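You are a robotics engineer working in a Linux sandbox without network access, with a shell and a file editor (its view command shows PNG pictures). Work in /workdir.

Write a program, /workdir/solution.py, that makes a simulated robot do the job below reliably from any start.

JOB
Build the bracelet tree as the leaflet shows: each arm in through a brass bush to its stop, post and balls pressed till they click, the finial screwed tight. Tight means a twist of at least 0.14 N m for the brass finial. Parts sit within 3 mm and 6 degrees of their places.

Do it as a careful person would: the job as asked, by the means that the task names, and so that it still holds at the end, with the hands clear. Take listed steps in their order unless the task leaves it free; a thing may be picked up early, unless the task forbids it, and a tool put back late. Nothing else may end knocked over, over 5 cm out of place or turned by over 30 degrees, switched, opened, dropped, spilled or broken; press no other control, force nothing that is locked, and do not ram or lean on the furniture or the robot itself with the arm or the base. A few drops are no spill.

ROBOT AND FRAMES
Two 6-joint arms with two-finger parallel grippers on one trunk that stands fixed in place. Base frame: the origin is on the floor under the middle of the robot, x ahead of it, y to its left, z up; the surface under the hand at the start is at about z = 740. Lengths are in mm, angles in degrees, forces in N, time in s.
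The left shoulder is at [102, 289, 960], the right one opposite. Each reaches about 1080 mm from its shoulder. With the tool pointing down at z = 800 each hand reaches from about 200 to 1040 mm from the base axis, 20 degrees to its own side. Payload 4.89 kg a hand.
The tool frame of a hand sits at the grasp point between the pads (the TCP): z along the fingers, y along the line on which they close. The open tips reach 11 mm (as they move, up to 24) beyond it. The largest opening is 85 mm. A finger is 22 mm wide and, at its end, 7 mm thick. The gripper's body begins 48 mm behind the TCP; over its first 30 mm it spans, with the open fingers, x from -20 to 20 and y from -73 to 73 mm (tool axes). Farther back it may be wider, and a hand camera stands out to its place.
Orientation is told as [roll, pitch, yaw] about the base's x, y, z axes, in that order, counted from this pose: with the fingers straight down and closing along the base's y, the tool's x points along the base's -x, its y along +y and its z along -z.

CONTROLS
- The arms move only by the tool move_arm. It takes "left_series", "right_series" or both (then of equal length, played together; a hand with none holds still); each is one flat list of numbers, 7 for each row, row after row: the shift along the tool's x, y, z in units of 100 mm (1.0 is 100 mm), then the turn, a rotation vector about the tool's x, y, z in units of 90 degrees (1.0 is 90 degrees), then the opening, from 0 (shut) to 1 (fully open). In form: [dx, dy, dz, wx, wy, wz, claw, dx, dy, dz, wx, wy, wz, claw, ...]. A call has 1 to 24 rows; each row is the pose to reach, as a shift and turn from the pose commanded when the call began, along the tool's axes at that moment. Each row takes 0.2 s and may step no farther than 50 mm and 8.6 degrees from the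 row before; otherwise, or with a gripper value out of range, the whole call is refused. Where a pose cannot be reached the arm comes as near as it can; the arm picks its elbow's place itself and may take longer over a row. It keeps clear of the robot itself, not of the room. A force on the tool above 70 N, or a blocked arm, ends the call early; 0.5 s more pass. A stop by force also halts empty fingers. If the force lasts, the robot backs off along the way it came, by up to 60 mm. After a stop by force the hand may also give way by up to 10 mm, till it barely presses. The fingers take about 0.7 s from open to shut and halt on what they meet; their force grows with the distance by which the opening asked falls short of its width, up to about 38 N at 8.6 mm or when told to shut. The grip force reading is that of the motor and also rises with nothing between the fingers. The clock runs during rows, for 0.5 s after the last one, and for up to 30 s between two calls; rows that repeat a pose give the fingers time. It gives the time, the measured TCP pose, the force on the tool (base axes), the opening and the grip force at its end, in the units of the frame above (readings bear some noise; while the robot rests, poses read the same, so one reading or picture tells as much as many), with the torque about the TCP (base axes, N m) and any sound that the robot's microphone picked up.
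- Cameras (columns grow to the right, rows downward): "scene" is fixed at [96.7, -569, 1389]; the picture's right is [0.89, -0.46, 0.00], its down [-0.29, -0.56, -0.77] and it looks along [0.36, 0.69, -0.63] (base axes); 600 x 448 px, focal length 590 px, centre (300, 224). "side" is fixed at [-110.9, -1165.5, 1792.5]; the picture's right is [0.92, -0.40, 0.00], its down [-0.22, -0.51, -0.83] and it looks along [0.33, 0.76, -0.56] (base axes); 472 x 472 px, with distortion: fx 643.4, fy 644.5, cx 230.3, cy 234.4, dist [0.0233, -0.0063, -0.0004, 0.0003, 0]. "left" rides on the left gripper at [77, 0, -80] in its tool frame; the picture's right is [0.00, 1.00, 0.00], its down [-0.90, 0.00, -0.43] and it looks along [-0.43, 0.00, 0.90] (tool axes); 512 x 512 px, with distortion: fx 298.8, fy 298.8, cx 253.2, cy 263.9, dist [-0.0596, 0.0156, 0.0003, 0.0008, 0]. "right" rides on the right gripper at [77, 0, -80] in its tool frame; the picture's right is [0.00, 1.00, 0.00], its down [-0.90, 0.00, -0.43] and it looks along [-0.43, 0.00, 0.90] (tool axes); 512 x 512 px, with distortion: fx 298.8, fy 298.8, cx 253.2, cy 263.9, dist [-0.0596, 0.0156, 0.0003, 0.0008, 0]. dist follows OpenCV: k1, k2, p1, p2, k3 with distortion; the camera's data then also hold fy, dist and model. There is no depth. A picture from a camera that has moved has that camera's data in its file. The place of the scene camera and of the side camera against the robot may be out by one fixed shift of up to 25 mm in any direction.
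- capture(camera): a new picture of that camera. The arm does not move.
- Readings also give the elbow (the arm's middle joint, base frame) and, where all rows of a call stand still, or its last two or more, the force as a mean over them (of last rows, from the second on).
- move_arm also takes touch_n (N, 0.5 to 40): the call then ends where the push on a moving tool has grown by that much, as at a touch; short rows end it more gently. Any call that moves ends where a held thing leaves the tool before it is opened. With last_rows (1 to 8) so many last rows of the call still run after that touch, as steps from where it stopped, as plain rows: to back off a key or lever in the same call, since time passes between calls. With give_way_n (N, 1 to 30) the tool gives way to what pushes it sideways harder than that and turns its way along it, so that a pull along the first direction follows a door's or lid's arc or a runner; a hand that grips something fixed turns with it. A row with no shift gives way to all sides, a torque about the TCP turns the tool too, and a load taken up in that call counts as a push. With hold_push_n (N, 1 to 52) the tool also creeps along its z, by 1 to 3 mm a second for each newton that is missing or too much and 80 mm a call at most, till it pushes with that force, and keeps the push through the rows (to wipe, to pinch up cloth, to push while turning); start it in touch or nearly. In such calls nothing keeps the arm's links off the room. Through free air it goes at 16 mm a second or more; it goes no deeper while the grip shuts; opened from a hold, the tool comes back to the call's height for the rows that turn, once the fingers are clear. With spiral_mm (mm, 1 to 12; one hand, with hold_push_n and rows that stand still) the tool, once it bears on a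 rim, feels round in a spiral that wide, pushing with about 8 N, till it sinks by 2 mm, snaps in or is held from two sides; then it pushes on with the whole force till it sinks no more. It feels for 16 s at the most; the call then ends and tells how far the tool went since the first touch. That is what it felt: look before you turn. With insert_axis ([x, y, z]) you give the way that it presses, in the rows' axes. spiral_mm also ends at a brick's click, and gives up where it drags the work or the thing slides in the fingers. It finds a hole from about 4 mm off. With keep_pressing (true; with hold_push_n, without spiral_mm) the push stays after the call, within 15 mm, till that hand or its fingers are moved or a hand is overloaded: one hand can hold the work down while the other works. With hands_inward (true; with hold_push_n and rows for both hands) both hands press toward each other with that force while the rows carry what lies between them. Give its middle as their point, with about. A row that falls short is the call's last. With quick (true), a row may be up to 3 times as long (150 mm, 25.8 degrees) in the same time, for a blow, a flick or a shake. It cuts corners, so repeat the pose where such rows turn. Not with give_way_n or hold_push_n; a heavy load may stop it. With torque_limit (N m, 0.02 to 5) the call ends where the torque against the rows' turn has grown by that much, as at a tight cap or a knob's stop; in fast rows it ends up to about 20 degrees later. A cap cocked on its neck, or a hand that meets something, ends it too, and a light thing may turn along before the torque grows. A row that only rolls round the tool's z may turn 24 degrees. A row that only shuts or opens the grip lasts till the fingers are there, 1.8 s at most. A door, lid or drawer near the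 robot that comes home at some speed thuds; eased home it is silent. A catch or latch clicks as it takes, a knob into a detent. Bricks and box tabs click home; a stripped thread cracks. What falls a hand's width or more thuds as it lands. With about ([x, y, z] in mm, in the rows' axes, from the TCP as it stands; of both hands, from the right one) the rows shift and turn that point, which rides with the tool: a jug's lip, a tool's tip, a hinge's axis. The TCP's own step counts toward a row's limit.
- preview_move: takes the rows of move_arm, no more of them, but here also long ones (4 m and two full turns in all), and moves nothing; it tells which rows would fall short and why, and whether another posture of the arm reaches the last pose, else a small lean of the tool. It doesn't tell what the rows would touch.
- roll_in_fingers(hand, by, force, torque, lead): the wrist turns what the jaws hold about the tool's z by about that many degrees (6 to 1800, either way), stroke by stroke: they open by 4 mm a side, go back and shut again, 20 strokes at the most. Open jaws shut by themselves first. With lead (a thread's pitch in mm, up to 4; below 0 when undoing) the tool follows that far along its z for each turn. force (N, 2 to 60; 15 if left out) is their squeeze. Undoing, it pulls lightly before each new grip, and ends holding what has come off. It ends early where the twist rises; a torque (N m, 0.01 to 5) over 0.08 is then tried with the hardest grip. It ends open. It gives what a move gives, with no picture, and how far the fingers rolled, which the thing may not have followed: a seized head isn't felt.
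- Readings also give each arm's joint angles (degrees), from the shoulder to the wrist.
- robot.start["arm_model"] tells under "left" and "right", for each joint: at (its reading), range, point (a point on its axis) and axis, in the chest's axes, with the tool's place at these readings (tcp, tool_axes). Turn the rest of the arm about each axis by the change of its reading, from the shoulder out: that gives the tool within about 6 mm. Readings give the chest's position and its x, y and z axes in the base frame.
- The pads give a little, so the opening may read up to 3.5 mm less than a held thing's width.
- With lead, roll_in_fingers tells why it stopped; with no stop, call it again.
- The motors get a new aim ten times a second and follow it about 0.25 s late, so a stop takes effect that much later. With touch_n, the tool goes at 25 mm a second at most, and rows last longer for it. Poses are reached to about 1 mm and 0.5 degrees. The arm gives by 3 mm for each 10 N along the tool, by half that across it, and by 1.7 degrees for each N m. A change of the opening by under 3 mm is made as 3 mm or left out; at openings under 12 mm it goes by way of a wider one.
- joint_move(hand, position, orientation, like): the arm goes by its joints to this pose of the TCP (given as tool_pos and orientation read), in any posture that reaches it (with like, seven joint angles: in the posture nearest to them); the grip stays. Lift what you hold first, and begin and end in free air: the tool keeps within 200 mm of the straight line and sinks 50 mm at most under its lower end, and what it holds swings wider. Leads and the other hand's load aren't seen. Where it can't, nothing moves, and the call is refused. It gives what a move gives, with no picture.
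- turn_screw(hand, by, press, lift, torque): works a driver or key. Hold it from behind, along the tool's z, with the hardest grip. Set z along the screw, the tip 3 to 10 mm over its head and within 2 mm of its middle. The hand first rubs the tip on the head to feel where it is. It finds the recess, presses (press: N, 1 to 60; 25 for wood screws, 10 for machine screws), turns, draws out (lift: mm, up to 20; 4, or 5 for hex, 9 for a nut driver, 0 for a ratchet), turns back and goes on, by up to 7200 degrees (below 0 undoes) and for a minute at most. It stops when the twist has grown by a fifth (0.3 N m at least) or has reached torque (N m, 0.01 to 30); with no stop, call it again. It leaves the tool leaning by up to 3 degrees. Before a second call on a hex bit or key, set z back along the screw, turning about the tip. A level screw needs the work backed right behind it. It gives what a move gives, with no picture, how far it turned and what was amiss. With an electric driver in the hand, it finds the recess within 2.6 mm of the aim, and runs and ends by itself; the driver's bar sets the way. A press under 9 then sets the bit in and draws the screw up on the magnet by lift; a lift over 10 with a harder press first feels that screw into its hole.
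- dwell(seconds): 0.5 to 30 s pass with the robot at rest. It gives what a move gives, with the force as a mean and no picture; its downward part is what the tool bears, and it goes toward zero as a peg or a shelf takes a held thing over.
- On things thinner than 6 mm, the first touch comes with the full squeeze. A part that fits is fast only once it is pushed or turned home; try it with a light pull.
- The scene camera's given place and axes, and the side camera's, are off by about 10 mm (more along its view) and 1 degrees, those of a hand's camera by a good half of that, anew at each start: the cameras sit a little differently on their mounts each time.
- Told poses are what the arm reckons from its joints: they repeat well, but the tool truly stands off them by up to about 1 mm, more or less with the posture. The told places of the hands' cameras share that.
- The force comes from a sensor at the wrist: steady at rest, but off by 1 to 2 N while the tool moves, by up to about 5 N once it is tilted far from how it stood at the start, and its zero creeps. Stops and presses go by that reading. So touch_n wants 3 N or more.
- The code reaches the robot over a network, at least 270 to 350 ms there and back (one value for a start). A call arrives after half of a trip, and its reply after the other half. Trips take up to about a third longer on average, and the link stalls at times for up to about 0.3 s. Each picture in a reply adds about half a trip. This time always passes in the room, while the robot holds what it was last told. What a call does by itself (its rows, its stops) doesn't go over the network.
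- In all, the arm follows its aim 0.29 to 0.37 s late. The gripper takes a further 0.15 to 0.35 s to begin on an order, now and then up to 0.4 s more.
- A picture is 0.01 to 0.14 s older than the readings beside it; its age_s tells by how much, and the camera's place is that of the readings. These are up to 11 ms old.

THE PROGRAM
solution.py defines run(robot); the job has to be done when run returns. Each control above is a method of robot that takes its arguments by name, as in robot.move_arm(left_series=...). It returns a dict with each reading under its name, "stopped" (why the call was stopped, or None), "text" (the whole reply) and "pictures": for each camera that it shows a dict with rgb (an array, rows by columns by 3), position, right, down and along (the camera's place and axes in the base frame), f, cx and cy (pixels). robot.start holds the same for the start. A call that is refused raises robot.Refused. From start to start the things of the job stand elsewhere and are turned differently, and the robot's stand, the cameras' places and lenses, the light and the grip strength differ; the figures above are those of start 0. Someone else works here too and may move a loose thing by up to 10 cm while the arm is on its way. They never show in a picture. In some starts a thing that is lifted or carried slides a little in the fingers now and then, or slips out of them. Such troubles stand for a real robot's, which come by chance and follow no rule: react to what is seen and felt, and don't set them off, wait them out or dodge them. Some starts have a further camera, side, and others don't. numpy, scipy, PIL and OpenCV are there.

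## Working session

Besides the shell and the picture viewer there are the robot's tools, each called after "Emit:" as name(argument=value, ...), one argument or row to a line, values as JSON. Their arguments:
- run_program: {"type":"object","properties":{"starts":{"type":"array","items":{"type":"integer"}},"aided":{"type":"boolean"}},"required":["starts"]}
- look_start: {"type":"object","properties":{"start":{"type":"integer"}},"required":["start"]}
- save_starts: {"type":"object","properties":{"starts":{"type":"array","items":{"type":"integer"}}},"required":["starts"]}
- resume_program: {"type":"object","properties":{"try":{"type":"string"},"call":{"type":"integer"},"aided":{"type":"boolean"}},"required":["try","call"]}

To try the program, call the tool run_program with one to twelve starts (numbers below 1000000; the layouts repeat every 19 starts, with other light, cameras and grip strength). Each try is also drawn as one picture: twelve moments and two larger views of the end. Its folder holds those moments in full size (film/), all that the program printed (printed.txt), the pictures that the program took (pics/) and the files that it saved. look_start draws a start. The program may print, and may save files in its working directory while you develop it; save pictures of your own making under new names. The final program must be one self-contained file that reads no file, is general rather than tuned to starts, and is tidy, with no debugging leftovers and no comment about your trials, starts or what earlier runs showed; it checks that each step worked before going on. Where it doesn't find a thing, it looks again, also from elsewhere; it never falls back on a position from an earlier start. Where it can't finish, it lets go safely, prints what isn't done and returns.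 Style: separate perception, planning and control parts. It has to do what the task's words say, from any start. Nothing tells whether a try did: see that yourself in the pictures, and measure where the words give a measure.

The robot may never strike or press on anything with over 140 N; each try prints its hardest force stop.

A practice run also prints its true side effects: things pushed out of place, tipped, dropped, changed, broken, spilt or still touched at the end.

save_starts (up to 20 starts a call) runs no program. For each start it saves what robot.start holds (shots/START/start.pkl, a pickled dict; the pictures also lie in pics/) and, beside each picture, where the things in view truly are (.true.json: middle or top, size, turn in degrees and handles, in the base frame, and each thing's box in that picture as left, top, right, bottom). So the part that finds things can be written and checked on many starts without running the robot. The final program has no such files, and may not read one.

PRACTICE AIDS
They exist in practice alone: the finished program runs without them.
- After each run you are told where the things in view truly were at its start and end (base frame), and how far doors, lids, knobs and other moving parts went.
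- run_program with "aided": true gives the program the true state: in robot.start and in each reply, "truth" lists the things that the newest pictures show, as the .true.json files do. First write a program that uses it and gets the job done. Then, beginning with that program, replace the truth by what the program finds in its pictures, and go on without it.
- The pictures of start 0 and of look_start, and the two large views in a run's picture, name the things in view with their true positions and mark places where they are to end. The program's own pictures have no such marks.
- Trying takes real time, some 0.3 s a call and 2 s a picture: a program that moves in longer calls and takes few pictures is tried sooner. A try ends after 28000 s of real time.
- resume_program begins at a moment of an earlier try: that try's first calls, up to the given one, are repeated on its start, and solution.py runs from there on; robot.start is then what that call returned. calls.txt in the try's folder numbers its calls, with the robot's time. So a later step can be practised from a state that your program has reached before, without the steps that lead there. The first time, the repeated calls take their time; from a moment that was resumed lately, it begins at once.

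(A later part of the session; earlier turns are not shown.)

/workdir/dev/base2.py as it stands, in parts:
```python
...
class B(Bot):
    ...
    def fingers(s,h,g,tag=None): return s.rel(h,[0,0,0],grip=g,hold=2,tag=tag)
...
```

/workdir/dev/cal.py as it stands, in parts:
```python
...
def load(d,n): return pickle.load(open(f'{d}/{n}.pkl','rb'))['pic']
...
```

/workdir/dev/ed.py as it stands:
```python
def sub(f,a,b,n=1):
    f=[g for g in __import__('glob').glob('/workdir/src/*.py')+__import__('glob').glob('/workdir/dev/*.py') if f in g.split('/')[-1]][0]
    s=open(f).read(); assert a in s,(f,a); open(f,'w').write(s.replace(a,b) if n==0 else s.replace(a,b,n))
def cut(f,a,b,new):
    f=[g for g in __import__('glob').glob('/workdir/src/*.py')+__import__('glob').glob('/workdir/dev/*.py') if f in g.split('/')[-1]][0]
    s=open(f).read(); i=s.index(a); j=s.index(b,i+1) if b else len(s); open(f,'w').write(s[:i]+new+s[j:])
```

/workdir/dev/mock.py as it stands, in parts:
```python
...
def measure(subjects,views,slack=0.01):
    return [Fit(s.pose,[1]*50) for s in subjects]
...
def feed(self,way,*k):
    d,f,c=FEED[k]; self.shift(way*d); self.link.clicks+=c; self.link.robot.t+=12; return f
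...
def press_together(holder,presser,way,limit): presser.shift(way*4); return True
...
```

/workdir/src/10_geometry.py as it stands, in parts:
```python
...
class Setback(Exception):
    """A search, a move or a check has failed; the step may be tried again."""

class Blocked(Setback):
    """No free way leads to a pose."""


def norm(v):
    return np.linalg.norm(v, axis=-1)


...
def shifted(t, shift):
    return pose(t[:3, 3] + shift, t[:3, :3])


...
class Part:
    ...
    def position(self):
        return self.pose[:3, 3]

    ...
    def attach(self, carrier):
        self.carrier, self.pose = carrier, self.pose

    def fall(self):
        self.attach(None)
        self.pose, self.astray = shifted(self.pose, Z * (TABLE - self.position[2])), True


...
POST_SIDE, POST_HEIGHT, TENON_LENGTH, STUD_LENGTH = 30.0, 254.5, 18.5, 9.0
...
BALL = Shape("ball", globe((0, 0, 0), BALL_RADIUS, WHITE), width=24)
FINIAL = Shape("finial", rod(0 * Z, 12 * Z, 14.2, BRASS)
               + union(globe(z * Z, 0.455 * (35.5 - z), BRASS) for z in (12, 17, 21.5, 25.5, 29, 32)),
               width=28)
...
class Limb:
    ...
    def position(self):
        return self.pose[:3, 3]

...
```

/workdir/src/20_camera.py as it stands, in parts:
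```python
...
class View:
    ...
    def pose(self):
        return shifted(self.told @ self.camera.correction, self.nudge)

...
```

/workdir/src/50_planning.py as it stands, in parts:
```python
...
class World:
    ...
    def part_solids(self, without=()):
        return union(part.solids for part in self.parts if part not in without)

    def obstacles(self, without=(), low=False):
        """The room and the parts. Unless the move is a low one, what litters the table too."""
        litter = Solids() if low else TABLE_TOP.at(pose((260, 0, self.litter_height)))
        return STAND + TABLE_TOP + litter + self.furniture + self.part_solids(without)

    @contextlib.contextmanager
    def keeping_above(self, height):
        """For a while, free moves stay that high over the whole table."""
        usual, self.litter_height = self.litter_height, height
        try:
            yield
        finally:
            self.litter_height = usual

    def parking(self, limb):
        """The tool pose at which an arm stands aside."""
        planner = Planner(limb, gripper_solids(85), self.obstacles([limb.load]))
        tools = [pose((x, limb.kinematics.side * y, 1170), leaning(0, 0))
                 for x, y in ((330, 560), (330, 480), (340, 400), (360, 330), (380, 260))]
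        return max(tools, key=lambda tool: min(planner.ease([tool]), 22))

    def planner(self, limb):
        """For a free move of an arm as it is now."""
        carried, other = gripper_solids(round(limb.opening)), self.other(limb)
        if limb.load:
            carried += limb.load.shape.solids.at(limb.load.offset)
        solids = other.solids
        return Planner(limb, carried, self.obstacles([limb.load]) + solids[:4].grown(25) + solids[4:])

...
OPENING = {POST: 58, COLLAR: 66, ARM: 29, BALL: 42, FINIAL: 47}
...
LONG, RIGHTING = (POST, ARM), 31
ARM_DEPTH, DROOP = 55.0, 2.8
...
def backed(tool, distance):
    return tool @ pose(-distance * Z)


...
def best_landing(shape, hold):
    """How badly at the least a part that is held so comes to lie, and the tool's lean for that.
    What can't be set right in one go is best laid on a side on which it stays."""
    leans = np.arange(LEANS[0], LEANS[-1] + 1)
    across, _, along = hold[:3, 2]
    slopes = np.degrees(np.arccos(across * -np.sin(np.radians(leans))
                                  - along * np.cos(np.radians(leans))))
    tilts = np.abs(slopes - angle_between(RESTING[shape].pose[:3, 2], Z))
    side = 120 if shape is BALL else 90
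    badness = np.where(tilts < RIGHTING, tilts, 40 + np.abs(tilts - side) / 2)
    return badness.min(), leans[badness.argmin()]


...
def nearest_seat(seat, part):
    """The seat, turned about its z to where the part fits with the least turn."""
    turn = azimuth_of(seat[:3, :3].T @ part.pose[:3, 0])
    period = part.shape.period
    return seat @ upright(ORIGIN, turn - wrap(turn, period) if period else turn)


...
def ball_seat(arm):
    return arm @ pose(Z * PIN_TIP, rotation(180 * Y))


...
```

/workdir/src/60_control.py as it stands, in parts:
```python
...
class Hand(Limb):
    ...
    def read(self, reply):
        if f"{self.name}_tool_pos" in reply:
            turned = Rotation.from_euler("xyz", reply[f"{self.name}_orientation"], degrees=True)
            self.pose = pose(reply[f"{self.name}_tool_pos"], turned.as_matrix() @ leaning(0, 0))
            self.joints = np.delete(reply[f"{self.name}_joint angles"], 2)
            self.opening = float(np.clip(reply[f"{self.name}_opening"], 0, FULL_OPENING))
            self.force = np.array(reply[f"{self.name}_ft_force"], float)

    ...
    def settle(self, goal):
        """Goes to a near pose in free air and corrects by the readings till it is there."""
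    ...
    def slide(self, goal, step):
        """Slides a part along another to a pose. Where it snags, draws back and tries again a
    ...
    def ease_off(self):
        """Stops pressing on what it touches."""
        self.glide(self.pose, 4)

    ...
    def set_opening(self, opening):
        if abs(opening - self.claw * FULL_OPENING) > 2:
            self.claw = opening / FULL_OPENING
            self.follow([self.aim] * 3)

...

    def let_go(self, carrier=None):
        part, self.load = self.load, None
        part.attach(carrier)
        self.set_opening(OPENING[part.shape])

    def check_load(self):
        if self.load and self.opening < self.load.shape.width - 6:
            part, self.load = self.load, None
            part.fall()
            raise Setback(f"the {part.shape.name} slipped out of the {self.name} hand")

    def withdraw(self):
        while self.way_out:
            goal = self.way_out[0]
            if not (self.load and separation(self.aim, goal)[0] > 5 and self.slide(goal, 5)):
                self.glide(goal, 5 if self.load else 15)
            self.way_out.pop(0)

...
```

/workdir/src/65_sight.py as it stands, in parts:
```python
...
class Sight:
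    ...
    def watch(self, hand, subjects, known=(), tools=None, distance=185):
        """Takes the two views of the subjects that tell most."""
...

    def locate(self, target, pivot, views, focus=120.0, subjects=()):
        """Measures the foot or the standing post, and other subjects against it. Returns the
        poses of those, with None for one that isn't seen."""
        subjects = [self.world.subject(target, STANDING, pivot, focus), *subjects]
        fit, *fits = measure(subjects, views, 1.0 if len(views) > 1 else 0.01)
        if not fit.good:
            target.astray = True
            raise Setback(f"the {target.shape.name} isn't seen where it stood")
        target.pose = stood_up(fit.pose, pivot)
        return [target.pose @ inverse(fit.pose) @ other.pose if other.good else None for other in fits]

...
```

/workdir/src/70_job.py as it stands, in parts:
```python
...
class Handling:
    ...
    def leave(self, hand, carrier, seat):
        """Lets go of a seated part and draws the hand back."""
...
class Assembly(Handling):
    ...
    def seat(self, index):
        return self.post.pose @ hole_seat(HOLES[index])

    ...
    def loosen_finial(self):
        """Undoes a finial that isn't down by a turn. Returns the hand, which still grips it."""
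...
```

```bash
cd /workdir; cat src/70_job.py
```

```text
# ----------------------------------------------------------------------------------------------
# Handling: taking, lining up and leaving parts
# ----------------------------------------------------------------------------------------------


class Handling:
    """What the hands do with any part."""

    def __init__(self, robot):
        self.link = Link(robot)
        self.hands = self.link.hands
        self.world = World(self.hands)
        self.motion = Motion(self.world)
        self.sight = Sight(self.world, self.motion)
        self.takers = {}

    def taker(self, shape):
        """The hand that holds such a part, else the one that can take most of the loose ones; if
        that leaves it open, the one that was chosen last."""
        for hand in self.hands:
            if hand.load and hand.load.shape is shape:
                return hand
        parts = self.sight.loose(shape)
        self.takers[shape] = max(self.hands, key=lambda hand: (
            sum(bool(Errand(self.world, shape, [hand]).options(part)) for part in parts),
            hand is self.takers.get(shape),
            -sum(norm(part.position - hand.kinematics.base) for part in parts)))
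        return self.takers[shape]

    def take(self, shape, hands, seats=(), rise=0.0, target=None):
        """Has a part of that shape in one of the hands, which it returns. A part that can't go to
        its seat from how it lies is first laid down in a better way."""
        errand = Errand(self.world, shape, hands, seats, rise, target)
        for hand in hands:
            if hand.load and hand.load.shape is shape:
                return hand
        for _ in range(6):
            parts = self.sight.loose(shape)
            choice = errand.grasp(parts)
            part, hand, planned = choice or errand.lift(parts)
            hand.in_passing = choice is None
            if self.pick(hand, part, planned):
                if not hand.in_passing:
                    return hand
                self.put_down(hand, errand)
        raise Setback(f"the {shape.name} isn't where it is looked for")

    def pick(self, hand, part, planned):
        """Looks at a part from above its planned grasp and lifts it. False if it has moved."""
        self.motion.approach(hand, shifted(planned, Z * HOVER), OPENING[part.shape])
        part.astray = not self.sight.glance(hand, part)
        tools = [tool for tool in (lifts if hand.in_passing else grasps)(part)
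                 if max(separation(tool, planned)) < 12]
        if part.astray or not tools:
            return False
        grasp = min(tools, key=lambda tool: separation(tool, planned)[1])
        hand.way_out = [shifted(grasp, Z * HOVER)]
        part.astray = True
        hand.glide(shifted(grasp, Z * 45))
        if not hand.glide(grasp, 5, touch_n=7) and hand.position[2] > grasp[2, 3] + 3:
            hand.bar(grasp)
            raise Setback(f"the fingers met something above the {part.shape.name}")
        hand.settle(grasp)
        hand.hold(part)
        part.astray = False
        hand.shift(Z * 16, 5)
        hand.glide(hand.way_out.pop(), 15)
        return True

    def put_down(self, hand, errand=None):
        """Lays the held part on a free spot, from which the errand can be done if one is given."""
        part = hand.load
        tool = (errand or Errand(self.world, part.shape, [hand])).landing(hand)
        self.motion.approach(hand, shifted(tool, Z * HOVER))
        hand.way_out = [shifted(tool, Z * HOVER)]
        hand.glide(shifted(tool, Z * 25))
        hand.glide(tool, 3, touch_n=4)
        hand.ease_off()
        hand.let_go()
        part.astray = part.shape in (BALL, FINIAL)
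        hand.withdraw()

    def best_seat(self, hand, target, seats, rise, liking=lambda seat: 0):
        planner = self.world.close_planner(hand, OPENING[hand.load.shape], [hand.load, target])
        eases = [seat_ease(planner, hand.load.offset, target.pose @ seat, rise) for seat in seats]
        if max(eases) < 0:
            hand.in_passing = True
            raise Setback(f"the {hand.load.shape.name}'s place is out of reach")
        return max(zip(eases, seats), key=lambda pair: min(pair[0], 25) + liking(pair[1]))[1]

    def line_up(self, hand, target, seat, away, target_pivot, pivot):
        """Holds the part in line with a seat, given in the target's frame, and that far from it.
        Returns the tool pose that seats it."""
        goal = shifted(target.pose @ seat, away) @ inverse(hand.load.offset)
        for _ in range(3):
            self.motion.approach(hand, goal)
            self.sight.relate(hand, target, target_pivot, pivot)
            goal = shifted(seating(hand.load, target.pose @ seat), away)
            distance, angle = separation(hand.pose, goal)
            if distance < 7 and angle < 3.5:
                hand.way_out = [goal]
                return shifted(goal, -away)
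        raise Setback(f"the {hand.load.shape.name} doesn't come in line")

    def leave(self, hand, carrier, seat):
        """Lets go of a seated part and draws the hand back."""
        part = hand.load
        hand.ease_off()
        hand.way_out = [backed(hand.aim, 70)]
        hand.let_go(carrier)
        part.pose = nearest_seat(seat, part)
        hand.withdraw()

    def come_free(self):
        """Frees both hands from whatever a failed try left them at."""
        for hand in sorted(self.hands, key=lambda hand: not hand.load):
            if hand.way_out and not hand.load and hand.claw == 0 and hand.opening > 3:
                hand.ease_off()
                hand.set_opening(min(hand.opening + 16, FULL_OPENING))
            hand.withdraw()

    def put_back(self, everything=True):
        """Lays down what the hands hold, or only what they hold in passing."""
        for hand in self.hands:
            if hand.load and (everything or hand.in_passing):
                self.put_down(hand)

    def give_up(self):
        """Lays down what is held and takes the hands clear, as far as that can be done."""
        for action in (self.come_free, self.put_back, self.come_free):
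            with contextlib.suppress(Setback):
                action()
        for hand in self.hands:
            with contextlib.suppress(Setback):
                if hand.load:
                    hand.way_out = [hand.aim]
                    hand.shift(Z * (TABLE - hand.position[2]), 5, touch_n=4)
                    hand.let_go()
                self.motion.park(hand)


# ----------------------------------------------------------------------------------------------
# The job
# ----------------------------------------------------------------------------------------------

TRIES = 7
TIGHT = 0.2
QUARTERS = turns(90)


class Assembly(Handling):
    """The steps of the leaflet. Each can be begun again after a setback."""

    def __init__(self, robot):
        super().__init__(robot)
        self.foot = self.post = self.finial = None
        self.arms, self.balls, self.clicked = {}, {}, set()

    def steps(self):
        """Pairs of what a step achieves and the call that does it, in the leaflet's order."""
        arms = [(f"arm {index + 1} in its bush", functools.partial(self.fit_arm, index))
                for index in range(5)]
        balls = [(f"ball on arm {index + 1}", functools.partial(self.fit_ball, index))
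                 for index in (3, 4, 0, 1, 2)]
        return [("room surveyed", self.sight.survey_room), ("parts found", self.find_parts),
                ("post pressed into the foot", self.fit_post),
                ("collar on the post", self.fit_collar), *arms, *balls,
                ("arms checked at their stops", self.check_arms),
                ("finial screwed tight", self.fit_finial), ("last look", self.finish)]

    def attempt(self, step):
        for failures in range(TRIES):
            try:
                self.come_free()
                if self.post and self.post.astray and self.foot.carrier:
                    self.sight.find_tree(self.tree)
                self.put_back(everything=failures in (3, 5))
                return step()
            except Setback as setback:
                print(f"setback: {setback}")
        raise Setback("too many setbacks")

    @property
    def tree(self):
        """The post, then all that is joined to it."""
        def stands_on_post(part):
            return isinstance(part, Part) and (part is self.post or stands_on_post(part.carrier))

        return [self.post] + [part for part in self.world.parts if stands_on_post(part.carrier)]

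    def seat(self, index):
        return self.post.pose @ hole_seat(HOLES[index])

    def knob_hand(self, index):
        """The hand on whose side an arm's knob is."""
        return min(self.hands, key=lambda hand: hand.kinematics.side * self.seat(index)[1, 2])

    def find_parts(self):
        self.sight.survey_parts()
        self.foot, self.post, self.finial = (self.world.loose(s)[0] for s in (FOOT, POST, FINIAL))

    def fit_post(self):
        if self.foot.carrier is None:
            self.set_post()
        if self.post not in self.clicked:
            self.press_post()

    def set_post(self):
        foot, post, rise = self.sight.loose(FOOT)[0], self.post, TENON_LENGTH + 24
        hand = self.take(POST, self.hands, [foot.pose @ seat for seat in QUARTERS], rise)
        side = self.taker(ARM).kinematics.side
        seat = self.best_seat(hand, foot, QUARTERS, rise,
                              lambda seat: 6 * side * (foot.pose @ seat)[1, 0])
        home = self.line_up(hand, foot, seat, Z * rise, ORIGIN, -Z * TENON_LENGTH / 2)
        hand.settle(shifted(home, Z * (TENON_LENGTH + 4)))
        clicks = self.link.clicks
        hand.feed(-Z, 12, 2, 5)
        if hand.position[2] - home[2, 3] > TENON_LENGTH - 4:
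            raise Setback("the tenon met the rim of the socket")
        hand.feed(-Z, 20, 2, 6)
        if self.link.clicks == clicks:
            hand.feed(-Z, 26, 2, 45)
        if self.link.clicks > clicks:
            self.clicked.add(post)
        elif hand.position[2] - home[2, 3] > 5:
            raise Setback("the tenon sticks in the socket")
        hand.ease_off()
        hand.way_out = [backed(hand.aim, 70)]
        hand.let_go()
        post.pose = nearest_seat(foot.pose, post)
        foot.attach(post)
        hand.withdraw()

    def reach_top(self, hand, side, lean, opening):
        """Takes the hand over the post's top. Returns the tool pose that grips it."""
        above = shifted(at_top(self.post.pose, side, lean), Z * HOVER)
        self.motion.approach(hand, above, 52)
        self.sight.locate(self.post, Z * POST_HEIGHT, [hand.look()])
        hand.set_opening(opening)
        grasp = at_top(self.post.pose, side, lean)
        hand.way_out = [shifted(grasp, Z * HOVER)]
        hand.glide(shifted(grasp, Z * 45))
        return grasp

    def press_post(self):
        """Presses on the post's top with the finger tips, one on each side of the stud."""
        hand, side, lean = choose_top_grasp(self.world, self.tree, 0)
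        hand.settle(shifted(self.reach_top(hand, side, lean, 14), Z * (tip_reach(14) + 4)))
        clicks = self.link.clicks
        hand.feed(-Z, 50, 2, 70)
        if self.link.clicks == clicks:
            raise Setback("the post didn't click")
        self.clicked.add(self.post)
        hand.withdraw()

    def fit_collar(self):
        post, top = self.post, POST_HEIGHT
        if any(part.shape is COLLAR for part in self.tree):
            return
        rise = top + STUD_LENGTH + 16
        hand = self.take(COLLAR, self.hands, [post.pose @ seat for seat in QUARTERS], rise, post)
        home = self.line_up(hand, post, self.best_seat(hand, post, QUARTERS, rise), Z * rise,
                            Z * top, ORIGIN)
        hand.settle(shifted(home, Z * (top + 4)))
        if hand.feed(-Z, 14, 2, 4) > 4:
            raise Setback("the collar met the top of the post")
        if hand.slide(shifted(home, Z * 4), 5):
            hand.feed(-Z, 8, 1.5, 2.5)
        if hand.position[2] - home[2, 3] > 4:
            raise Setback("the collar sticks on the post")
        self.leave(hand, post, post.pose)

    def face(self, index, knob_hand, with_ball=False):
        """Turns the tree on the table, where that is needed, for work at one of its faces."""
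        holes = [hole for hole in HOLES if hole[0] is HOLES[index][0]]
        turn = choose_bearing(self.world, self.tree, holes, knob_hand, with_ball)
        parts = math.ceil(abs(turn) / 130) if abs(turn) > 4 else 0
        for _ in range(parts):
            self.turn_tree(turn / parts)

    def turn_tree(self, turn):
        post = self.post
        hand, side, lean = choose_top_grasp(self.world, self.tree, turn)
        grasp = self.reach_top(hand, side, lean, 52)
        if not hand.glide(grasp, 5, touch_n=6):
            raise Setback("the fingers met something at the top of the post")
        hand.settle(grasp)
        hand.clamp(POST_SIDE)
        start, hold = post.pose, inverse(hand.pose) @ post.pose
        held = inverse(start) @ hand.aim
        angles = np.linspace(0, turn, 2 + int(abs(turn) / 2.5))
        try:
            hand.follow([start @ upright(ORIGIN, angle) @ held for angle in [*angles, turn]])
        finally:
            post.pose = stood_up(hand.pose @ hold, Z * POST_HEIGHT)
            hand.way_out = [shifted(hand.pose, Z * HOVER)]
        hand.ease_off()
        hand.set_opening(52)
        hand.withdraw()

    def fit_arm(self, index):
        if index not in self.arms:
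            self.insert_arm(index)
        self.push_home(index)

    def insert_arm(self, index):
        post, (normal, height), hand = self.post, HOLES[index], self.taker(ARM)
        if not hand.load:
            self.face(index, hand)
        arm, way = self.take(ARM, [hand]).load, self.seat(index)[:3, 2]
        roll = leaning(azimuth_of(way), 0) @ arm.offset[:3, 0]
        seat = inverse(post.pose) @ pose(place(post.pose, Z * height), axes(way, roll))
        outside = PIN_TIP + POST_SIDE / 2
        home = self.line_up(hand, post, seat, -way * (outside + 18),
                            Z * height + normal * POST_SIDE / 2, Z * SHOULDER)
        way = self.seat(index)[:3, 2]
        hand.way_out = [shifted(home, -way * (outside + 25))]
        hand.settle(shifted(home, -way * (outside + 3)))
        if hand.feed(way, 20, 2.5, 3) > 3:
            raise Setback("the arm met the rim of its bush")
        if not hand.slide(shifted(home, -way * (outside - ARM_DEPTH)), 3):
            raise Setback("the arm sticks in its bush")
        self.arms[index] = arm
        hand.way_out = [shifted(hand.aim, 38 * Z - 8 * way), shifted(hand.aim, 45 * Z - 50 * way)]
        hand.let_go(post)

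    def push_home(self, index):
        """Pushes an arm by its knob till its ring meets the bush."""
        hand, arm, seat = self.knob_hand(index), self.arms[index], self.seat(index)
        way = seat[:3, 2]
        out = max((seat[:3, 3] - arm.position) @ way, 0)
        home = pushing(place(seat, KNOB * Z) - 3 * Z, way)
        self.motion.approach(hand, shifted(home, -way * (out + 22)), 0)
        hand.way_out = [shifted(home, -way * 35)]
        if hand.glide(shifted(home, -way * 4), 3, touch_n=4):
            hand.feed(way, 9, 1.1, 1.8)
        short = (home[:3, 3] - hand.position) @ way
        if short > 4:
            arm.pose = shifted(seat, -way * short)
            raise Setback("an arm doesn't go to its stop")
        arm.pose = seat
        hand.withdraw()

    def fit_ball(self, index):
        if index not in self.balls:
            self.set_ball(index)
        if self.balls[index] not in self.clicked:
            self.squeeze_ball(index)

    def set_ball(self, index):
        """One hand holds the arm by its knob, and the other presses a ball on its pin."""
        arm, presser = self.arms[index], self.taker(BALL)
        holder = self.world.other(presser)
        if not presser.load:
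            self.face(index, holder, with_ball=True)
        ball = self.take(BALL, [presser]).load
        if separation(arm.pose, self.seat(index))[0] > 3:
            self.push_home(index)
        self.hold_knob(holder, index)
        self.sight.find_pin(presser, arm)
        home = seating(ball, ball_seat(arm.pose))
        way = -arm.pose[:3, 2]
        presser.way_out = [shifted(home, -way * 45)]
        presser.settle(shifted(home, -way * 13))
        presser.feed(way, 9, 1.5, 2.5)
        if (home[:3, 3] - presser.position) @ way > 6:
            raise Setback("the ball met the pin off its hole")
        if press_together(holder, presser, way, 30):
            self.clicked.add(ball)
        elif (home[:3, 3] - presser.position) @ way > 4:
            raise Setback("the ball sticks on the pin")
        self.balls[index] = ball
        presser.let_go(arm)
        ball.pose = ball_seat(arm.pose)
        presser.withdraw()
        holder.feed(-way, 12, 1, 2.5)
        holder.ease_off()
        arm.pose = self.seat(index)
        holder.set_opening(44)
        holder.withdraw()

    def hold_knob(self, hand, index):
        """Grips an arm by its drooping knob and holds it level, just short of its stop."""
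        self.motion.approach(hand, backed(clamping(drooping(self.seat(index))), 60), 44)
        self.sight.locate(self.post, Z * HOLES[index][1], [hand.look()])
        seat = self.seat(index)
        grasp, level = clamping(drooping(seat)), seat @ pose(-Z)
        hand.way_out = [backed(grasp, 60)]
        if not hand.glide(grasp, 5, touch_n=6):
            raise Setback("the fingers met something at the knob")
        unloaded = hand.rest()
        hand.clamp(2 * KNOB_RADIUS)
        hand.settle(clamping(level))
        hand.give_way(unloaded)
        self.arms[index].pose = level

    def squeeze_ball(self, index):
        """Presses a ball that sits on its pin home with the tips of the shut fingers, which can
        push harder than a grip holds."""
        ball, holder = self.balls[index], self.knob_hand(index)
        presser, way = self.world.other(holder), self.seat(index)[:3, 2]
        self.motion.approach(presser, shifted(pressing(self.seat(index)), way * 50), 44)
        if not self.sight.sees(presser, ball, [3, 3, 6, 0, 0, 0]):
            del self.balls[index]
            ball.fall()
            raise Setback("the ball fell off its pin")
        seat = self.seat(index) @ pose(-2 * Z)
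        knob_end = poking(place(seat, (KNOB - KNOB_RADIUS) * Z), way)
        ball_end = poking(place(seat, (PIN_TIP + BALL_RADIUS) * Z), -way)
        for hand, end, out in ((holder, knob_end, -way), (presser, ball_end, way)):
            self.motion.approach(hand, shifted(end, out * 30), 0)
            hand.way_out = [shifted(end, out * 40)]
            hand.settle(shifted(end, out * 12))
        holder.feed(way, 12, 2, 3)
        presser.feed(-way, 16, 1.5, 2.5)
        if not press_together(holder, presser, -way, 55):
            raise Setback("the ball didn't click")
        self.clicked.add(ball)
        presser.withdraw()
        holder.feed(way, 8, 1, 2.5)
        holder.withdraw()

    def check_arms(self):
        """Measures the arms against the post, and pushes home those that are short of their stop."""
        for indices in ((0, 1, 2), (3, 4)):
            hand = self.knob_hand(indices[0])
            gaps = self.sight.arm_gaps(hand, self.post, [self.arms[index] for index in indices],
                                       [self.balls[index] for index in indices])
            short = {index: gap for index, gap in zip(indices, gaps) if gap > 1.6}
            for index, gap in short.items():
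                self.arms[index].pose = self.seat(index) @ pose(-Z * gap)
            for index in short:
                self.face(index, hand)
                self.push_home(index)
            if short:
                raise Setback("arms had slid back from their stops")

    def fit_finial(self):
        post, finial = self.post, self.finial
        hand = self.loosen_finial() if finial.carrier is post else self.set_finial()
        tight = hand.screw(TIGHT, THREAD_LEAD)
        finial.pose = post.pose @ pose(Z * POST_HEIGHT)
        hand.way_out = [shifted(hand.pose, Z * 60)]
        gap = self.sight.finial_gap(hand, post, finial)
        if gap is None:
            finial.fall()
            raise Setback("the finial fell off the stud")
        if gap > 2 or not tight:
            raise Setback("the finial isn't screwed down")

    def set_finial(self):
        """Sets the finial on the stud. Returns the hand, which still grips it."""
        post, finial, top, rise = self.post, self.finial, Z * POST_HEIGHT, STUD_LENGTH + 16
        seats = [upright(top, angle) for angle in range(0, 360, 20)]
        hand = self.take(FINIAL, self.hands, [post.pose @ seat for seat in seats], rise, post)

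        def roll(seat):
            joints = hand.kinematics.inverse(post.pose @ seat @ inverse(finial.offset))
            return 180 if joints is None else abs(joints[5])

        seat = self.best_seat(hand, post, seats, rise, lambda seat: -roll(seat) / 10)
        home = self.line_up(hand, post, seat, Z * rise, top, ORIGIN)
        hand.settle(shifted(home, Z * (STUD_LENGTH + 2)))
        if hand.feed(-Z, 8, 1, 3) < 3:
            raise Setback("the finial didn't meet the stud")
        hand.load = None
        finial.attach(post)
        return hand

    def loosen_finial(self):
        """Undoes a finial that isn't down by a turn. Returns the hand, which still grips it."""
        hand, side, lean = choose_top_grasp(self.world, self.tree, 0, leans=(0,))
        grasp = self.reach_top(hand, side, lean, OPENING[FINIAL])
        grasp[2, 3] = self.finial.position[2] + FINIAL_GRIP
        hand.settle(grasp)
        hand.roll(by=-360, lead=-THREAD_LEAD)
        hand.clamp(FINIAL.width)
        hand.feed(-Z, 6, 1, 3)
        return hand

    def finish(self):
        self.check_arms()
        for hand in self.hands:
            self.motion.park(hand)


def run(robot):
    assembly = Assembly(robot)
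    steps = assembly.steps()
    try:
        while steps:
            assembly.attempt(steps[0][1])
            steps.pop(0)
    except Setback:
        assembly.give_up()
        print("not done:", "; ".join(name for name, _ in steps))
    else:
        print("the bracelet tree is built")
```

```bash
cd /workdir; cat dev/hooks.py; cat dev/mock.py; cat dev/ed.py
```

```text
import pickle, time, sys, os, traceback
from PIL import Image, ImageDraw
np.set_printoptions(precision=2,suppress=True,linewidth=200)
G=globals(); ST=dict(n=0,t=0,truth=[],fit=0)
LOG=open('log.txt','w')
_p=print
def log(*a): _p(f"[{ST['n']} {ST['t']:.0f}s]",*a,file=LOG,flush=True)
class Pk(pickle.Pickler):
    def persistent_id(s,o):
        if isinstance(o,Shape): return ('g',o.name.upper())
        if isinstance(o,type) and G.get(o.__name__) is o and o.__module__==Solids.__module__: return ('g',o.__name__)
        if o is ST.get('robot'): return ('robot',)
class Upk(pickle.Unpickler):
    def persistent_load(s,p): return ST.get('robot') if p[0]=='robot' else G[p[1]]
def save(o,f):
    with open(f,'wb') as h: Pk(h).dump(o)
def restore(f): return Upk(open(f,'rb')).load()
_call=Link.call
def call(self,control,**a):
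    r=_call(self,control,**a); ST['n']+=1; ST['t']=r.get('time',ST['t'])
    if control=='capture':
        T=r.get('truth') or []
        ST['truth']=T['things'] if isinstance(T,dict) else T
    elif control=='preview_move':
        if 'short' in r['text']: log('PREVIEW',r['text'])
    else:
        who=[h for h in self.hands if h.name+'_series' in a or a.get('hand')==h.name]
        log('   ',control if control!='move_arm' else 'mv',{k:(len(v)//7 if 'series' in k else v) for k,v in a.items()},*[f"{h.position} F{h.force} o{h.opening:.1f} q{h.joints.round()}" for h in who],(r.get('stopped') or '').replace('; the commanded pose is now the measured one',''),r.get('heard') or '',r['text'][-300:] if control=='roll_in_fingers' and 0 else '')
    return r
Link.call=call
BBOX={'foot':(0,0,-15),'post':(0,0,123),'collar':(0,0,8),'arm':(0,0,-5.8),'ball':(0,0,-1),'finial':(0,0,17)}
def terr(shape,at):
    if shape.name not in BBOX: return ''
    c=place(at,BBOX[shape.name]); T=[t for t in ST['truth'] if t['name'].split()[-1]==shape.name or t['name'].split()[0]==shape.name]
    if not T: return ''
    t=min(T,key=lambda t:norm(c-t['centre'])); return f"err {c-t['centre']} yaw {t.get('yaw')} tilt {t.get('tilt')}"
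def overlay(view,s,p,others,size=420):
    e=Edges(s,p,view,others); px=e.pixels
    lo,hi=(np.maximum(px.min(0)-25,0).astype(int),np.minimum(px.max(0)+25,view.camera.size).astype(int)) if len(px) else (np.array([0,0]),view.camera.size)
    k=min(6,size/max(hi-lo))
    im=Image.fromarray(view.rgb[lo[1]:hi[1],lo[0]:hi[0]]).resize(tuple(((hi-lo)*k).astype(int)),Image.BICUBIC); d=ImageDraw.Draw(im)
    if len(px):
        o,w=_pick(*e.search(view,2),np.zeros(len(px)),1.2)
        for q,ww in zip((px+.5-lo)*k,w): d.ellipse([q[0]-1,q[1]-1,q[0]+1,q[1]+1],fill=(0,255,255) if ww>.3 else (255,0,255))
    return im.rotate(180)
_measure=measure
def measure(subjects,views,slack=0.01):
    F=_measure(subjects,views,slack); ST['fit']+=1
    name=f"fit_{ST['n']:04d}_{ST['fit']:03d}_{'_'.join(s.shape.name for s in subjects)}"
    for s,f in zip(subjects,F):
        d=inverse(s.pose@s.hinge)@f.pose@s.hinge
        log('FIT',name[4:12],s.shape.name,f"s{f.support:.2f} n{f.count} moved {(f.pose@s.hinge)[:3,3]-(s.pose@s.hinge)[:3,3]} turn {rotation_vector(d[:3,:3])}",terr(s.shape,f.pose))
    save((subjects,views,F,slack),name+'.pkl')
    return F
_attempt=Assembly.attempt
def run(robot):
    ST['robot']=robot; t0=time.time(); done=0
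    if os.path.exists('/workdir/resume.txt'):
        assembly,done,n=restore(open('/workdir/resume.txt').read().strip()); ST['n']=n
        for h in assembly.hands: h.read(robot.start)
    else: assembly=Assembly(robot)
    stop=int(open('/workdir/stop.txt').read()) if os.path.exists('/workdir/stop.txt') else 99
    def pr(*a): log(*a); _p(f"[{ST['n']}]",*a)
    G['print']=pr
    steps=assembly.steps()
    try:
        for k in range(done,min(len(steps),stop)):
            log('STEP',k,steps[k][0]); save((assembly,k,ST['n']),f"ck_{k:02d}_{ST['n']}.pkl")
            assembly.attempt(steps[k][1])
        save((assembly,k+1,ST['n']),f"ck_{k+1:02d}_{ST['n']}.pkl")
    except Setback as e:
        pr('FAILED at',k,steps[k][0]); save((assembly,k,ST['n']),f"fail_{k:02d}_{ST['n']}.pkl"); assembly.give_up()
    except Exception:
        pr(traceback.format_exc()); save((assembly,k,ST['n']),f"fail_{k:02d}_{ST['n']}.pkl")
    _p('calls',ST['n'],'sim',ST['t'],'real',round(time.time()-t0),'cpu',round(time.process_time()))
"""python3 dev/mock.py LAYOUTS [seed]: kinematic mock of the job after the survey"""
import glob,os,sys,pickle,time,traceback
for _f in sorted(glob.glob('/workdir/src/*.py')): exec(compile(open(_f).read(),_f,'exec'))
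np.set_printoptions(precision=1,suppress=True,linewidth=200)
SH={s.name:s for s in KIT}
V=int(os.environ.get('V',0))
class Refused(Exception): pass
class Robot:
    Refused=Refused
    def __init__(s,L):
        s.kin={'left':Kinematics((60,420,960)),'right':Kinematics((60,-420,960))}
        s.pose=dict(zip(HANDS,L['hands'])); s.open={h:85. for h in HANDS}; s.t=0; s.calls=0; s.worst={}; s.A=None; s.heard=''
        pic=dict(f=298.8,cx=253.2,cy=263.9,rgb=np.zeros((512,512,3),np.uint8))
        s.start={**s.reply(),'chest position':[0,0,0],'arm_model':{h:{'point':[s.kin[h].base]} for h in HANDS},'pictures':{h:pic for h in HANDS}}
    def reply(s,**k):
        r=dict(stopped=None,text='',heard=s.heard); s.heard=''; s.calls+=1; s.t+=0.9
        for h in HANDS:
            p=s.pose[h]; q=s.kin[h].inverse(p)
            r.update({h+'_tool_pos':p[:3,3],h+'_orientation':Rotation.from_matrix(p[:3,:3]@leaning(0,0).T).as_euler('xyz',degrees=True),
              h+'_joint angles':np.insert(q,2,0),h+'_opening':s.open[h],h+'_ft_force':[0,0,0]})
        return {**r,**k}
    def poses(s,h,series):
        rows=np.reshape(series,(-1,7)); assert len(rows)<=24
        P=[s.pose[h]@pose(r[:3]*100,rotation(r[3:6]*90)) for r in rows]
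        for a,b in zip([s.pose[h]]+P,P):
            d,an=separation(a,b); assert d<50 and an<8.6,(d,an)
        return P,rows[-1,6]
    def note(s,k,v):
        if v<s.worst.get(k,(99,))[0]: s.worst[k]=(round(float(v)),s.step,s.where())
    def where(s):
        return '/'.join([f.name for f in traceback.extract_stack() if f.filename.endswith('70_job.py')][-2:])
    def check(s,h,P):
        W=s.A.world; hand=s.A.hands[HANDS.index(h)]; other=W.other(hand); K=s.kin[h]
        Q=[K.inverse(p) for p in P]
        for q in Q:
            assert q is not None,'unreachable'
            s.note('limit',min((q-K.LOW).min(),(K.HIGH-q).min())+20)
        Q=np.array(Q); G=gripper_solids(round(s.open[h]))
        parts=W.part_solids([hand.load,other.load]); os_=other.solids+(other.load.solids if other.load else Solids())
        far=Solids(pose((0,0,-1e4)),[1,1,1],BOX,[0])
        def mk(carried,obst):
            p=Planner(hand,carried,obst); p.barred=[]; p.SELF_MARGIN=-1e9; return p
        s.note('links-parts',mk(G,far).working_at(parts).clearance(Q).min())
        s.note('room',mk(G+(hand.load.shape.solids.at(hand.load.offset) if hand.load else Solids()),W.furniture+STAND).clearance(Q).min())
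        s.note('other',mk(G,os_).clearance(Q).min())
        s.note('table',min(G.at(p).bottom for p in P)-TABLE+20)
        if len(s.A.tree)>1 and s.A.post.carrier is None:
            pl=mk(G[0:5],union(p.solids for p in s.A.tree)); s.note('palm-tree',pl.clearance(Q).min())
    def move_arm(s,**a):
        n=0
        for h in HANDS:
            if h+'_series' in a:
                P,claw=s.poses(h,a[h+'_series']); s.check(h,P); s.pose[h]=P[-1]; n=len(P)
                hand=s.A.hands[HANDS.index(h)]
                s.open[h]=claw*85 if claw>0 or not hand.load else hand.load.shape.width
                if claw==0 and s.grip.get(h): s.open[h]=s.grip[h]
                if claw>0: s.grip[h]=0
                if hand.load and not hand.way_out and s.slips and s.rng.random()<s.slips.get(hand.load.shape.name,0) and hand.position[2]>800:
                    s.open[h]=0; s.grip[h]=0; drop(s,hand.load)
        s.t+=0.2*n
        return s.reply()
    def preview_move(s,**a): return s.reply()
    def dwell(s,seconds): return s.reply()
    def roll_in_fingers(s,**a): s.open[a['hand']]=36; s.grip[a['hand']]=0; return s.reply(stopped='twist')
    def capture(s,camera):
        c=s.pose[camera]@CAMERA_MOUNT; s.pics+=1
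        return s.reply(pictures={camera:dict(position=c[:3,3],along=c[:3,2],right=c[:3,0],rgb=None)})
def free_pose(R,part,centre,reach,tilt=0,keep=False):
    W=R.A.world
    for k in range(3000):
        at=upright(ORIGIN,R.rng.uniform(0,360))@pose(ORIGIN,RESTING[part.shape].pose[:3,:3])
        if keep: at=pose(ORIGIN,part.pose[:3,:3])
        at=pose(ORIGIN,rotation(tilt*heading(R.rng.uniform(0,360) if part.shape is not COLLAR else azimuth_of(at[:3,0]))))@at
        at=shifted(at,(centre+(reach+k/15)*R.rng.random()**.5*heading(R.rng.uniform(0,360)))*(1,1,0)-place(at,part.shape.middle))
        at=shifted(at,Z*(TABLE-part.shape.solids.at(at).bottom)); pts=part.shape.solids.at(at).spheres()
        if (W.room.space(pts[:,:3])-pts[:,3]).min()>0 and ((W.part_solids([part])+W.furniture).distance(pts[:,:3])-pts[:,3]).min()>3: return at
    raise Exception('no place')
def drop(R,part):
    tilt={'ball':R.rng.choice([0,90,120,152,180]),'finial':R.rng.choice([0,90,120]),'collar':R.rng.choice([0,0,90])}.get(part.shape.name,0)
    R.true[part]=free_pose(R,part,part.position,50,tilt); R.slips[part.shape.name]=0
    R.say('DROP',part.shape.name,R.true[part][:3,3],'tilt',tilt)
def measure(subjects,views,slack=0.01):
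    return [Fit(s.pose,[1]*50) for s in subjects]
def likeliest(shape,poses,*a): return Fit(poses[0],[1]*50)
def search(self,shape,count,centres):
    R=self.world.limbs[0].link.robot
    self._overhead(self._nearest_hand(centres[0]),centres[0])
    for p in self.world.loose(shape):
        p.pose,p.astray=R.true.pop(p,p.pose),False
        if shape is FINIAL and RESTING[FINIAL].tilt(p.pose)<28: p.pose=upright(p.position*(1,1,0)+Z*max(TABLE,p.position[2]-3),0)
        if shape is BALL:
            if RESTING[BALL].tilt(p.pose)<28: p.pose=pose(p.position,rotation(180*Y))
            R.hole[tuple(p.position.round())]=p.pose[:3,2]
Sight.search=search
def hole_direction(centre,views):
    d=ROBOT.hole[tuple(centre.round())]; f=max([d@unit(v.pose[:3,3]-centre) for v in views],default=0)
    ROBOT.say('examine: views',len(views),'facing %.2f'%f,'hole',d); return d
FEED={(12,2,5):(12,0,0),(20,2,6):(10.5,7,1),(14,2,4):(14,0,0),(8,1.5,2.5):(4,3,0),(20,2.5,3):(20,0,0),(9,1.1,1.8):(4,2,0),(9,1.5,2.5):(9,0,0),(12,1,2.5):(1,3,0),(8,1,3):(3.3,3.5,0)}
def feed(self,way,*k):
    d,f,c=FEED[k]; self.shift(way*d); self.link.clicks+=c; self.link.robot.t+=12; return f
Hand.feed=feed
_clamp=Hand.clamp
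def clamp(self,w): self.link.robot.grip[self.name]=w; _clamp(self,w)
Hand.clamp=clamp
def press_together(holder,presser,way,limit): presser.shift(way*4); return True
_tt=Assembly.turn_tree
def tt(self,turn): ROBOT.say('turn %.0f'%turn,quiet=True); ROBOT.turns.append(round(turn)); _tt(self,turn)
Assembly.turn_tree=tt
_pd=Handling.put_down
def pd(self,hand,e=None):
    p=hand.load; _pd(self,hand,e); ROBOT.say('laid',p.shape.name,'by',hand.name,p.position,'tilt %.0f'%RESTING[p.shape].tilt(p.pose))
Handling.put_down=pd
def trial(st,seed):
    global ROBOT
    L=pickle.load(open(f'/workdir/lay/{st}.pkl','rb')); R=ROBOT=Robot(L); A=R.A=Assembly(R); W=A.world; t0=time.time()
    R.grip,R.true,R.hole,R.turns,R.pics,R.rng,R.step={},{},{},[],0,np.random.default_rng(seed*100+st),0
    out=[]
    def say(*a,quiet=False):
        if V or not quiet: out.append(f'   [{R.step}] '+' '.join(map(str,a)))
    R.say=say; globals()['print']=lambda *a: say(*a,R.last)
    W.room=Room.__new__(Room); W.room.spaces,W.room.low,W.room.high=L['spaces'],L['low'],L['high']
    W.furniture=Solids(*L['room']); W.parts=[Part(SH[n],p) for n,p in L['parts']]; A.sight.leaflet,A.sight.centre=L['leaflet'],L['centre']
    A.foot,A.post,A.finial=(W.loose(s)[0] for s in (FOOT,POST,FINIAL)); R.slips={}
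    if seed:
        mode=os.environ.get('MODE','drop')
        if mode=='drop': R.slips={n:0.25 for n in R.rng.choice(['post','collar','arm','ball','finial'],5,replace=False)}
        else:
            for n in R.rng.choice(['post','collar','arm','ball','finial','foot'],3,replace=False):
                p=W.loose(SH[n])[0]; p.pose=free_pose(R,p,place(p.pose,p.shape.middle),100,keep=True); say('MOVED',n,p.position,quiet=True)
    ok=True; _i=Setback.__init__; R.last=''
    def init(s,*a): R.last=R.where(); Exception.__init__(s,*a)
    Setback.__init__=init
    try:
        for R.step,(name,step) in list(enumerate(A.steps()))[2:]: A.attempt(step)
    except Setback: ok=False
    except Exception: ok=False; say(traceback.format_exc()[-900:])
    lim={'limit':20,'table':20.5,'links-parts':5,'room':5,'other':8,'palm-tree':5}
    o=[l for i,l in enumerate(out) if i==0 or l!=out[i-1]]
    sys.stdout.write(f"{st}/{seed} {'OK' if ok else 'FAIL@%d'%R.step} t{R.t:.0f} pics{R.pics} cpu{time.time()-t0:.0f} turns{R.turns} takers {[h.name[0] for h in A.takers.values()]} "+str({k:v for k,v in R.worst.items() if V or v[0]<lim[k]})+'\n'+''.join(l+'\n' for l in o)); sys.stdout.flush()
    return A
if __name__=='__main__':
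    for seed in eval(sys.argv[2]) if len(sys.argv)>2 else [0]:
        for st in eval(sys.argv[1]): A=trial(st,seed)
def sub(f,a,b,n=1):
    f=[g for g in __import__('glob').glob('/workdir/src/*.py')+__import__('glob').glob('/workdir/dev/*.py') if f in g.split('/')[-1]][0]
    s=open(f).read(); assert a in s,(f,a); open(f,'w').write(s.replace(a,b) if n==0 else s.replace(a,b,n))
def cut(f,a,b,new):
    f=[g for g in __import__('glob').glob('/workdir/src/*.py')+__import__('glob').glob('/workdir/dev/*.py') if f in g.split('/')[-1]][0]
    s=open(f).read(); i=s.index(a); j=s.index(b,i+1) if b else len(s); open(f,'w').write(s[:i]+new+s[j:])
```

```bash
cd /workdir; cp -r src src_027; cat > /tmp/e.py <<'EOF'
exec(open('/workdir/dev/ed.py').read())
sub('10_geo','''class Blocked(Setback):
    """No free way leads to a pose."""
''','''class Blocked(Setback):
    """No free way leads to a pose."""


class Slip(Setback):
    """A part has slipped out of the fingers."""
''')
sub('50_plan','''    slopes = np.degrees(np.arccos(across * -np.sin(np.radians(leans))
                                  - along * np.cos(np.radians(leans))))
''','''    rises = -across * np.sin(np.radians(leans)) - along * np.cos(np.radians(leans))
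    slopes = np.degrees(np.arccos(np.clip(rises, -1, 1)))
''')
sub('60_con','''    def let_go(self, carrier=None):
        part, self.load = self.load, None
        part.attach(carrier)
''','''    def let_go(self, part, carrier=None):
        self.load = None
        part.attach(carrier)
''')
sub('60_con','''            raise Setback(f"the {part.shape.name} slipped out''','''            raise Slip(f"the {part.shape.name} slipped out''')
sub('65_sig','''    def locate(self, target,''','''    def confirms(self, hand, part):
        """Whether a part shows near its pose from two sides; if so, it is set there."""
        subject = self.world.subject(part, [3, 3, 5, 3, 3, 0])
        fit, = measure([subject], self.watch(hand, [subject]), 1.0)
        if fit.good:
            part.pose = fit.pose
        return fit.good

    def locate(self, target,''')
sub('70_job','''        hand.let_go()
        part.astray = part.shape in (BALL, FINIAL)
''','''        hand.let_go(part)
        part.astray = part.shape not in LONG
''')
cut('70_job','    def leave(self','    def come_free','''    @contextlib.contextmanager
    def at_seat(self, hand, rest=None):
        """For moves that bring the held part onto its seat. If it slips meanwhile, the step goes
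        on provided that it shows where it would come to rest; without such a pose, where it was."""
        part, hold = hand.load, hand.load.offset
        try:
            yield
        except Slip:
            part.pose = hand.pose @ hold if rest is None else rest
            hand.set_opening(OPENING[part.shape])
            if not self.sight.confirms(hand, part):
                part.fall()
                raise
            part.astray = False

''')
sub('70_job','''                    hand.let_go()
''','''                    hand.let_go(hand.load)
''')
cut('70_job','''        hand.settle(shifted(home, Z * (TENON_LENGTH + 4)))''','    def reach_top','''        seat = nearest_seat(foot.pose, post)
        with self.at_seat(hand, shifted(seat, 3 * Z)):
            self.sink_tenon(hand, home)
        post.pose = seat
        foot.attach(post)
        hand.let_go(post)
        hand.withdraw()

    def sink_tenon(self, hand, home):
        hand.settle(shifted(home, Z * (TENON_LENGTH + 4)))
        clicks = self.link.clicks
        hand.feed(-Z, 12, 2, 5)
        if hand.position[2] - home[2, 3] > TENON_LENGTH - 4:
            raise Setback("the tenon met the rim of the socket")
        hand.feed(-Z, 20, 2, 6)
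        if self.link.clicks == clicks:
            hand.feed(-Z, 26, 2, 45)
        if self.link.clicks > clicks:
            self.clicked.add(self.post)
        elif hand.position[2] - home[2, 3] > 5:
            raise Setback("the tenon sticks in the socket")
        hand.ease_off()
        hand.way_out = [backed(hand.aim, 70)]

''')
cut('70_job','''        hand.settle(shifted(home, Z * (top + 4)))''','    def face','''        collar, seat = hand.load, nearest_seat(post.pose, hand.load)
        with self.at_seat(hand, seat):
            hand.settle(shifted(home, Z * (top + 4)))
            if hand.feed(-Z, 14, 2, 4) > 4:
                raise Setback("the collar met the top of the post")
            if hand.slide(shifted(home, Z * 4), 5):
                hand.feed(-Z, 8, 1.5, 2.5)
            if hand.position[2] - home[2, 3] > 4:
                raise Setback("the collar sticks on the post")
            hand.ease_off()
            hand.way_out = [backed(hand.aim, 70)]
        collar.pose = seat
        hand.let_go(collar, post)
        hand.withdraw()

''')
cut('70_job','''        if hand.feed(way, 20, 2.5, 3) > 3:''','    def push_home','''        with self.at_seat(hand):
            if hand.feed(way, 20, 2.5, 3) > 3:
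                raise Setback("the arm met the rim of its bush")
            if not hand.slide(shifted(home, -way * (outside - ARM_DEPTH)), 3):
                raise Setback("the arm sticks in its bush")
            hand.way_out = [shifted(hand.aim, up * Z - back * way) for up, back in ((38, 8), (45, 50))]
        self.arms[index] = arm
        hand.let_go(arm, post)

''')
cut('70_job','''        presser.feed(way, 9, 1.5, 2.5)''','        presser.withdraw()\n        holder.feed(-way, 12','''        with self.at_seat(presser, shifted(ball_seat(arm.pose), -way * 3)):
            presser.feed(way, 9, 1.5, 2.5)
            if (home[:3, 3] - presser.position) @ way > 6:
                raise Setback("the ball met the pin off its hole")
            if press_together(holder, presser, way, 30):
                self.clicked.add(ball)
            elif (home[:3, 3] - presser.position) @ way > 4:
                raise Setback("the ball sticks on the pin")
        self.balls[index], ball.pose = ball, ball_seat(arm.pose)
        presser.let_go(ball, arm)
''')
sub('70_job','''        """Sets the finial on the stud. Returns the hand, which still grips it."""''','''        """Sets the finial on the stud. Returns the hand that grips it."""''')
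cut('70_job','''        hand.settle(shifted(home, Z * (STUD_LENGTH + 2)))''','    def loosen_finial','''        with self.at_seat(hand, post.pose @ pose(top + Z * (STUD_LENGTH - 2))):
            hand.settle(shifted(home, Z * (STUD_LENGTH + 2)))
            if hand.feed(-Z, 8, 1, 3) < 3:
                raise Setback("the finial didn't meet the stud")
        gripped, hand.load = hand.load, None
        finial.attach(post)
        return hand if gripped else self.loosen_finial()

''')
sub('70_job','''Returns the hand, which still grips it."""''','''Returns the hand that grips it."""''')
EOF
python3 /tmp/e.py; grep -n "let_go" src/*.py; export OMP_NUM_THREADS=1; timeout 500 python3 dev/mock.py "[3,8]" "[0]"; grep -n -i "slip" runs/026_start19/log.txt | head
```

```text
src/60_control.py:178:    def let_go(self, part, carrier=None):
src/70_job.py:81:        hand.let_go(part)
src/70_job.py:146:                    hand.let_go(hand.load)
src/70_job.py:228:        hand.let_go(post)
src/70_job.py:289:        hand.let_go(collar, post)
src/70_job.py:345:        hand.let_go(arm, post)
src/70_job.py:394:        presser.let_go(ball, arm)
3/0 OK t1474 pics70 cpu53 turns[-21, -90, 90] takers ['l', 'r'] {'room': (1, 3, 'take/pick')}
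8/0 OK t1512 pics70 cpu53 turns[-17, -90, 96] takers ['l', 'r'] {}
104:[175 305s] setback: the collar slipped out of the left hand
492:[649 1209s] setback: the ball slipped out of the right hand
794:[1023 1841s] setback: the ball slipped out of the right hand
822:[1071 1926s] setback: the ball slipped out of the right hand
```

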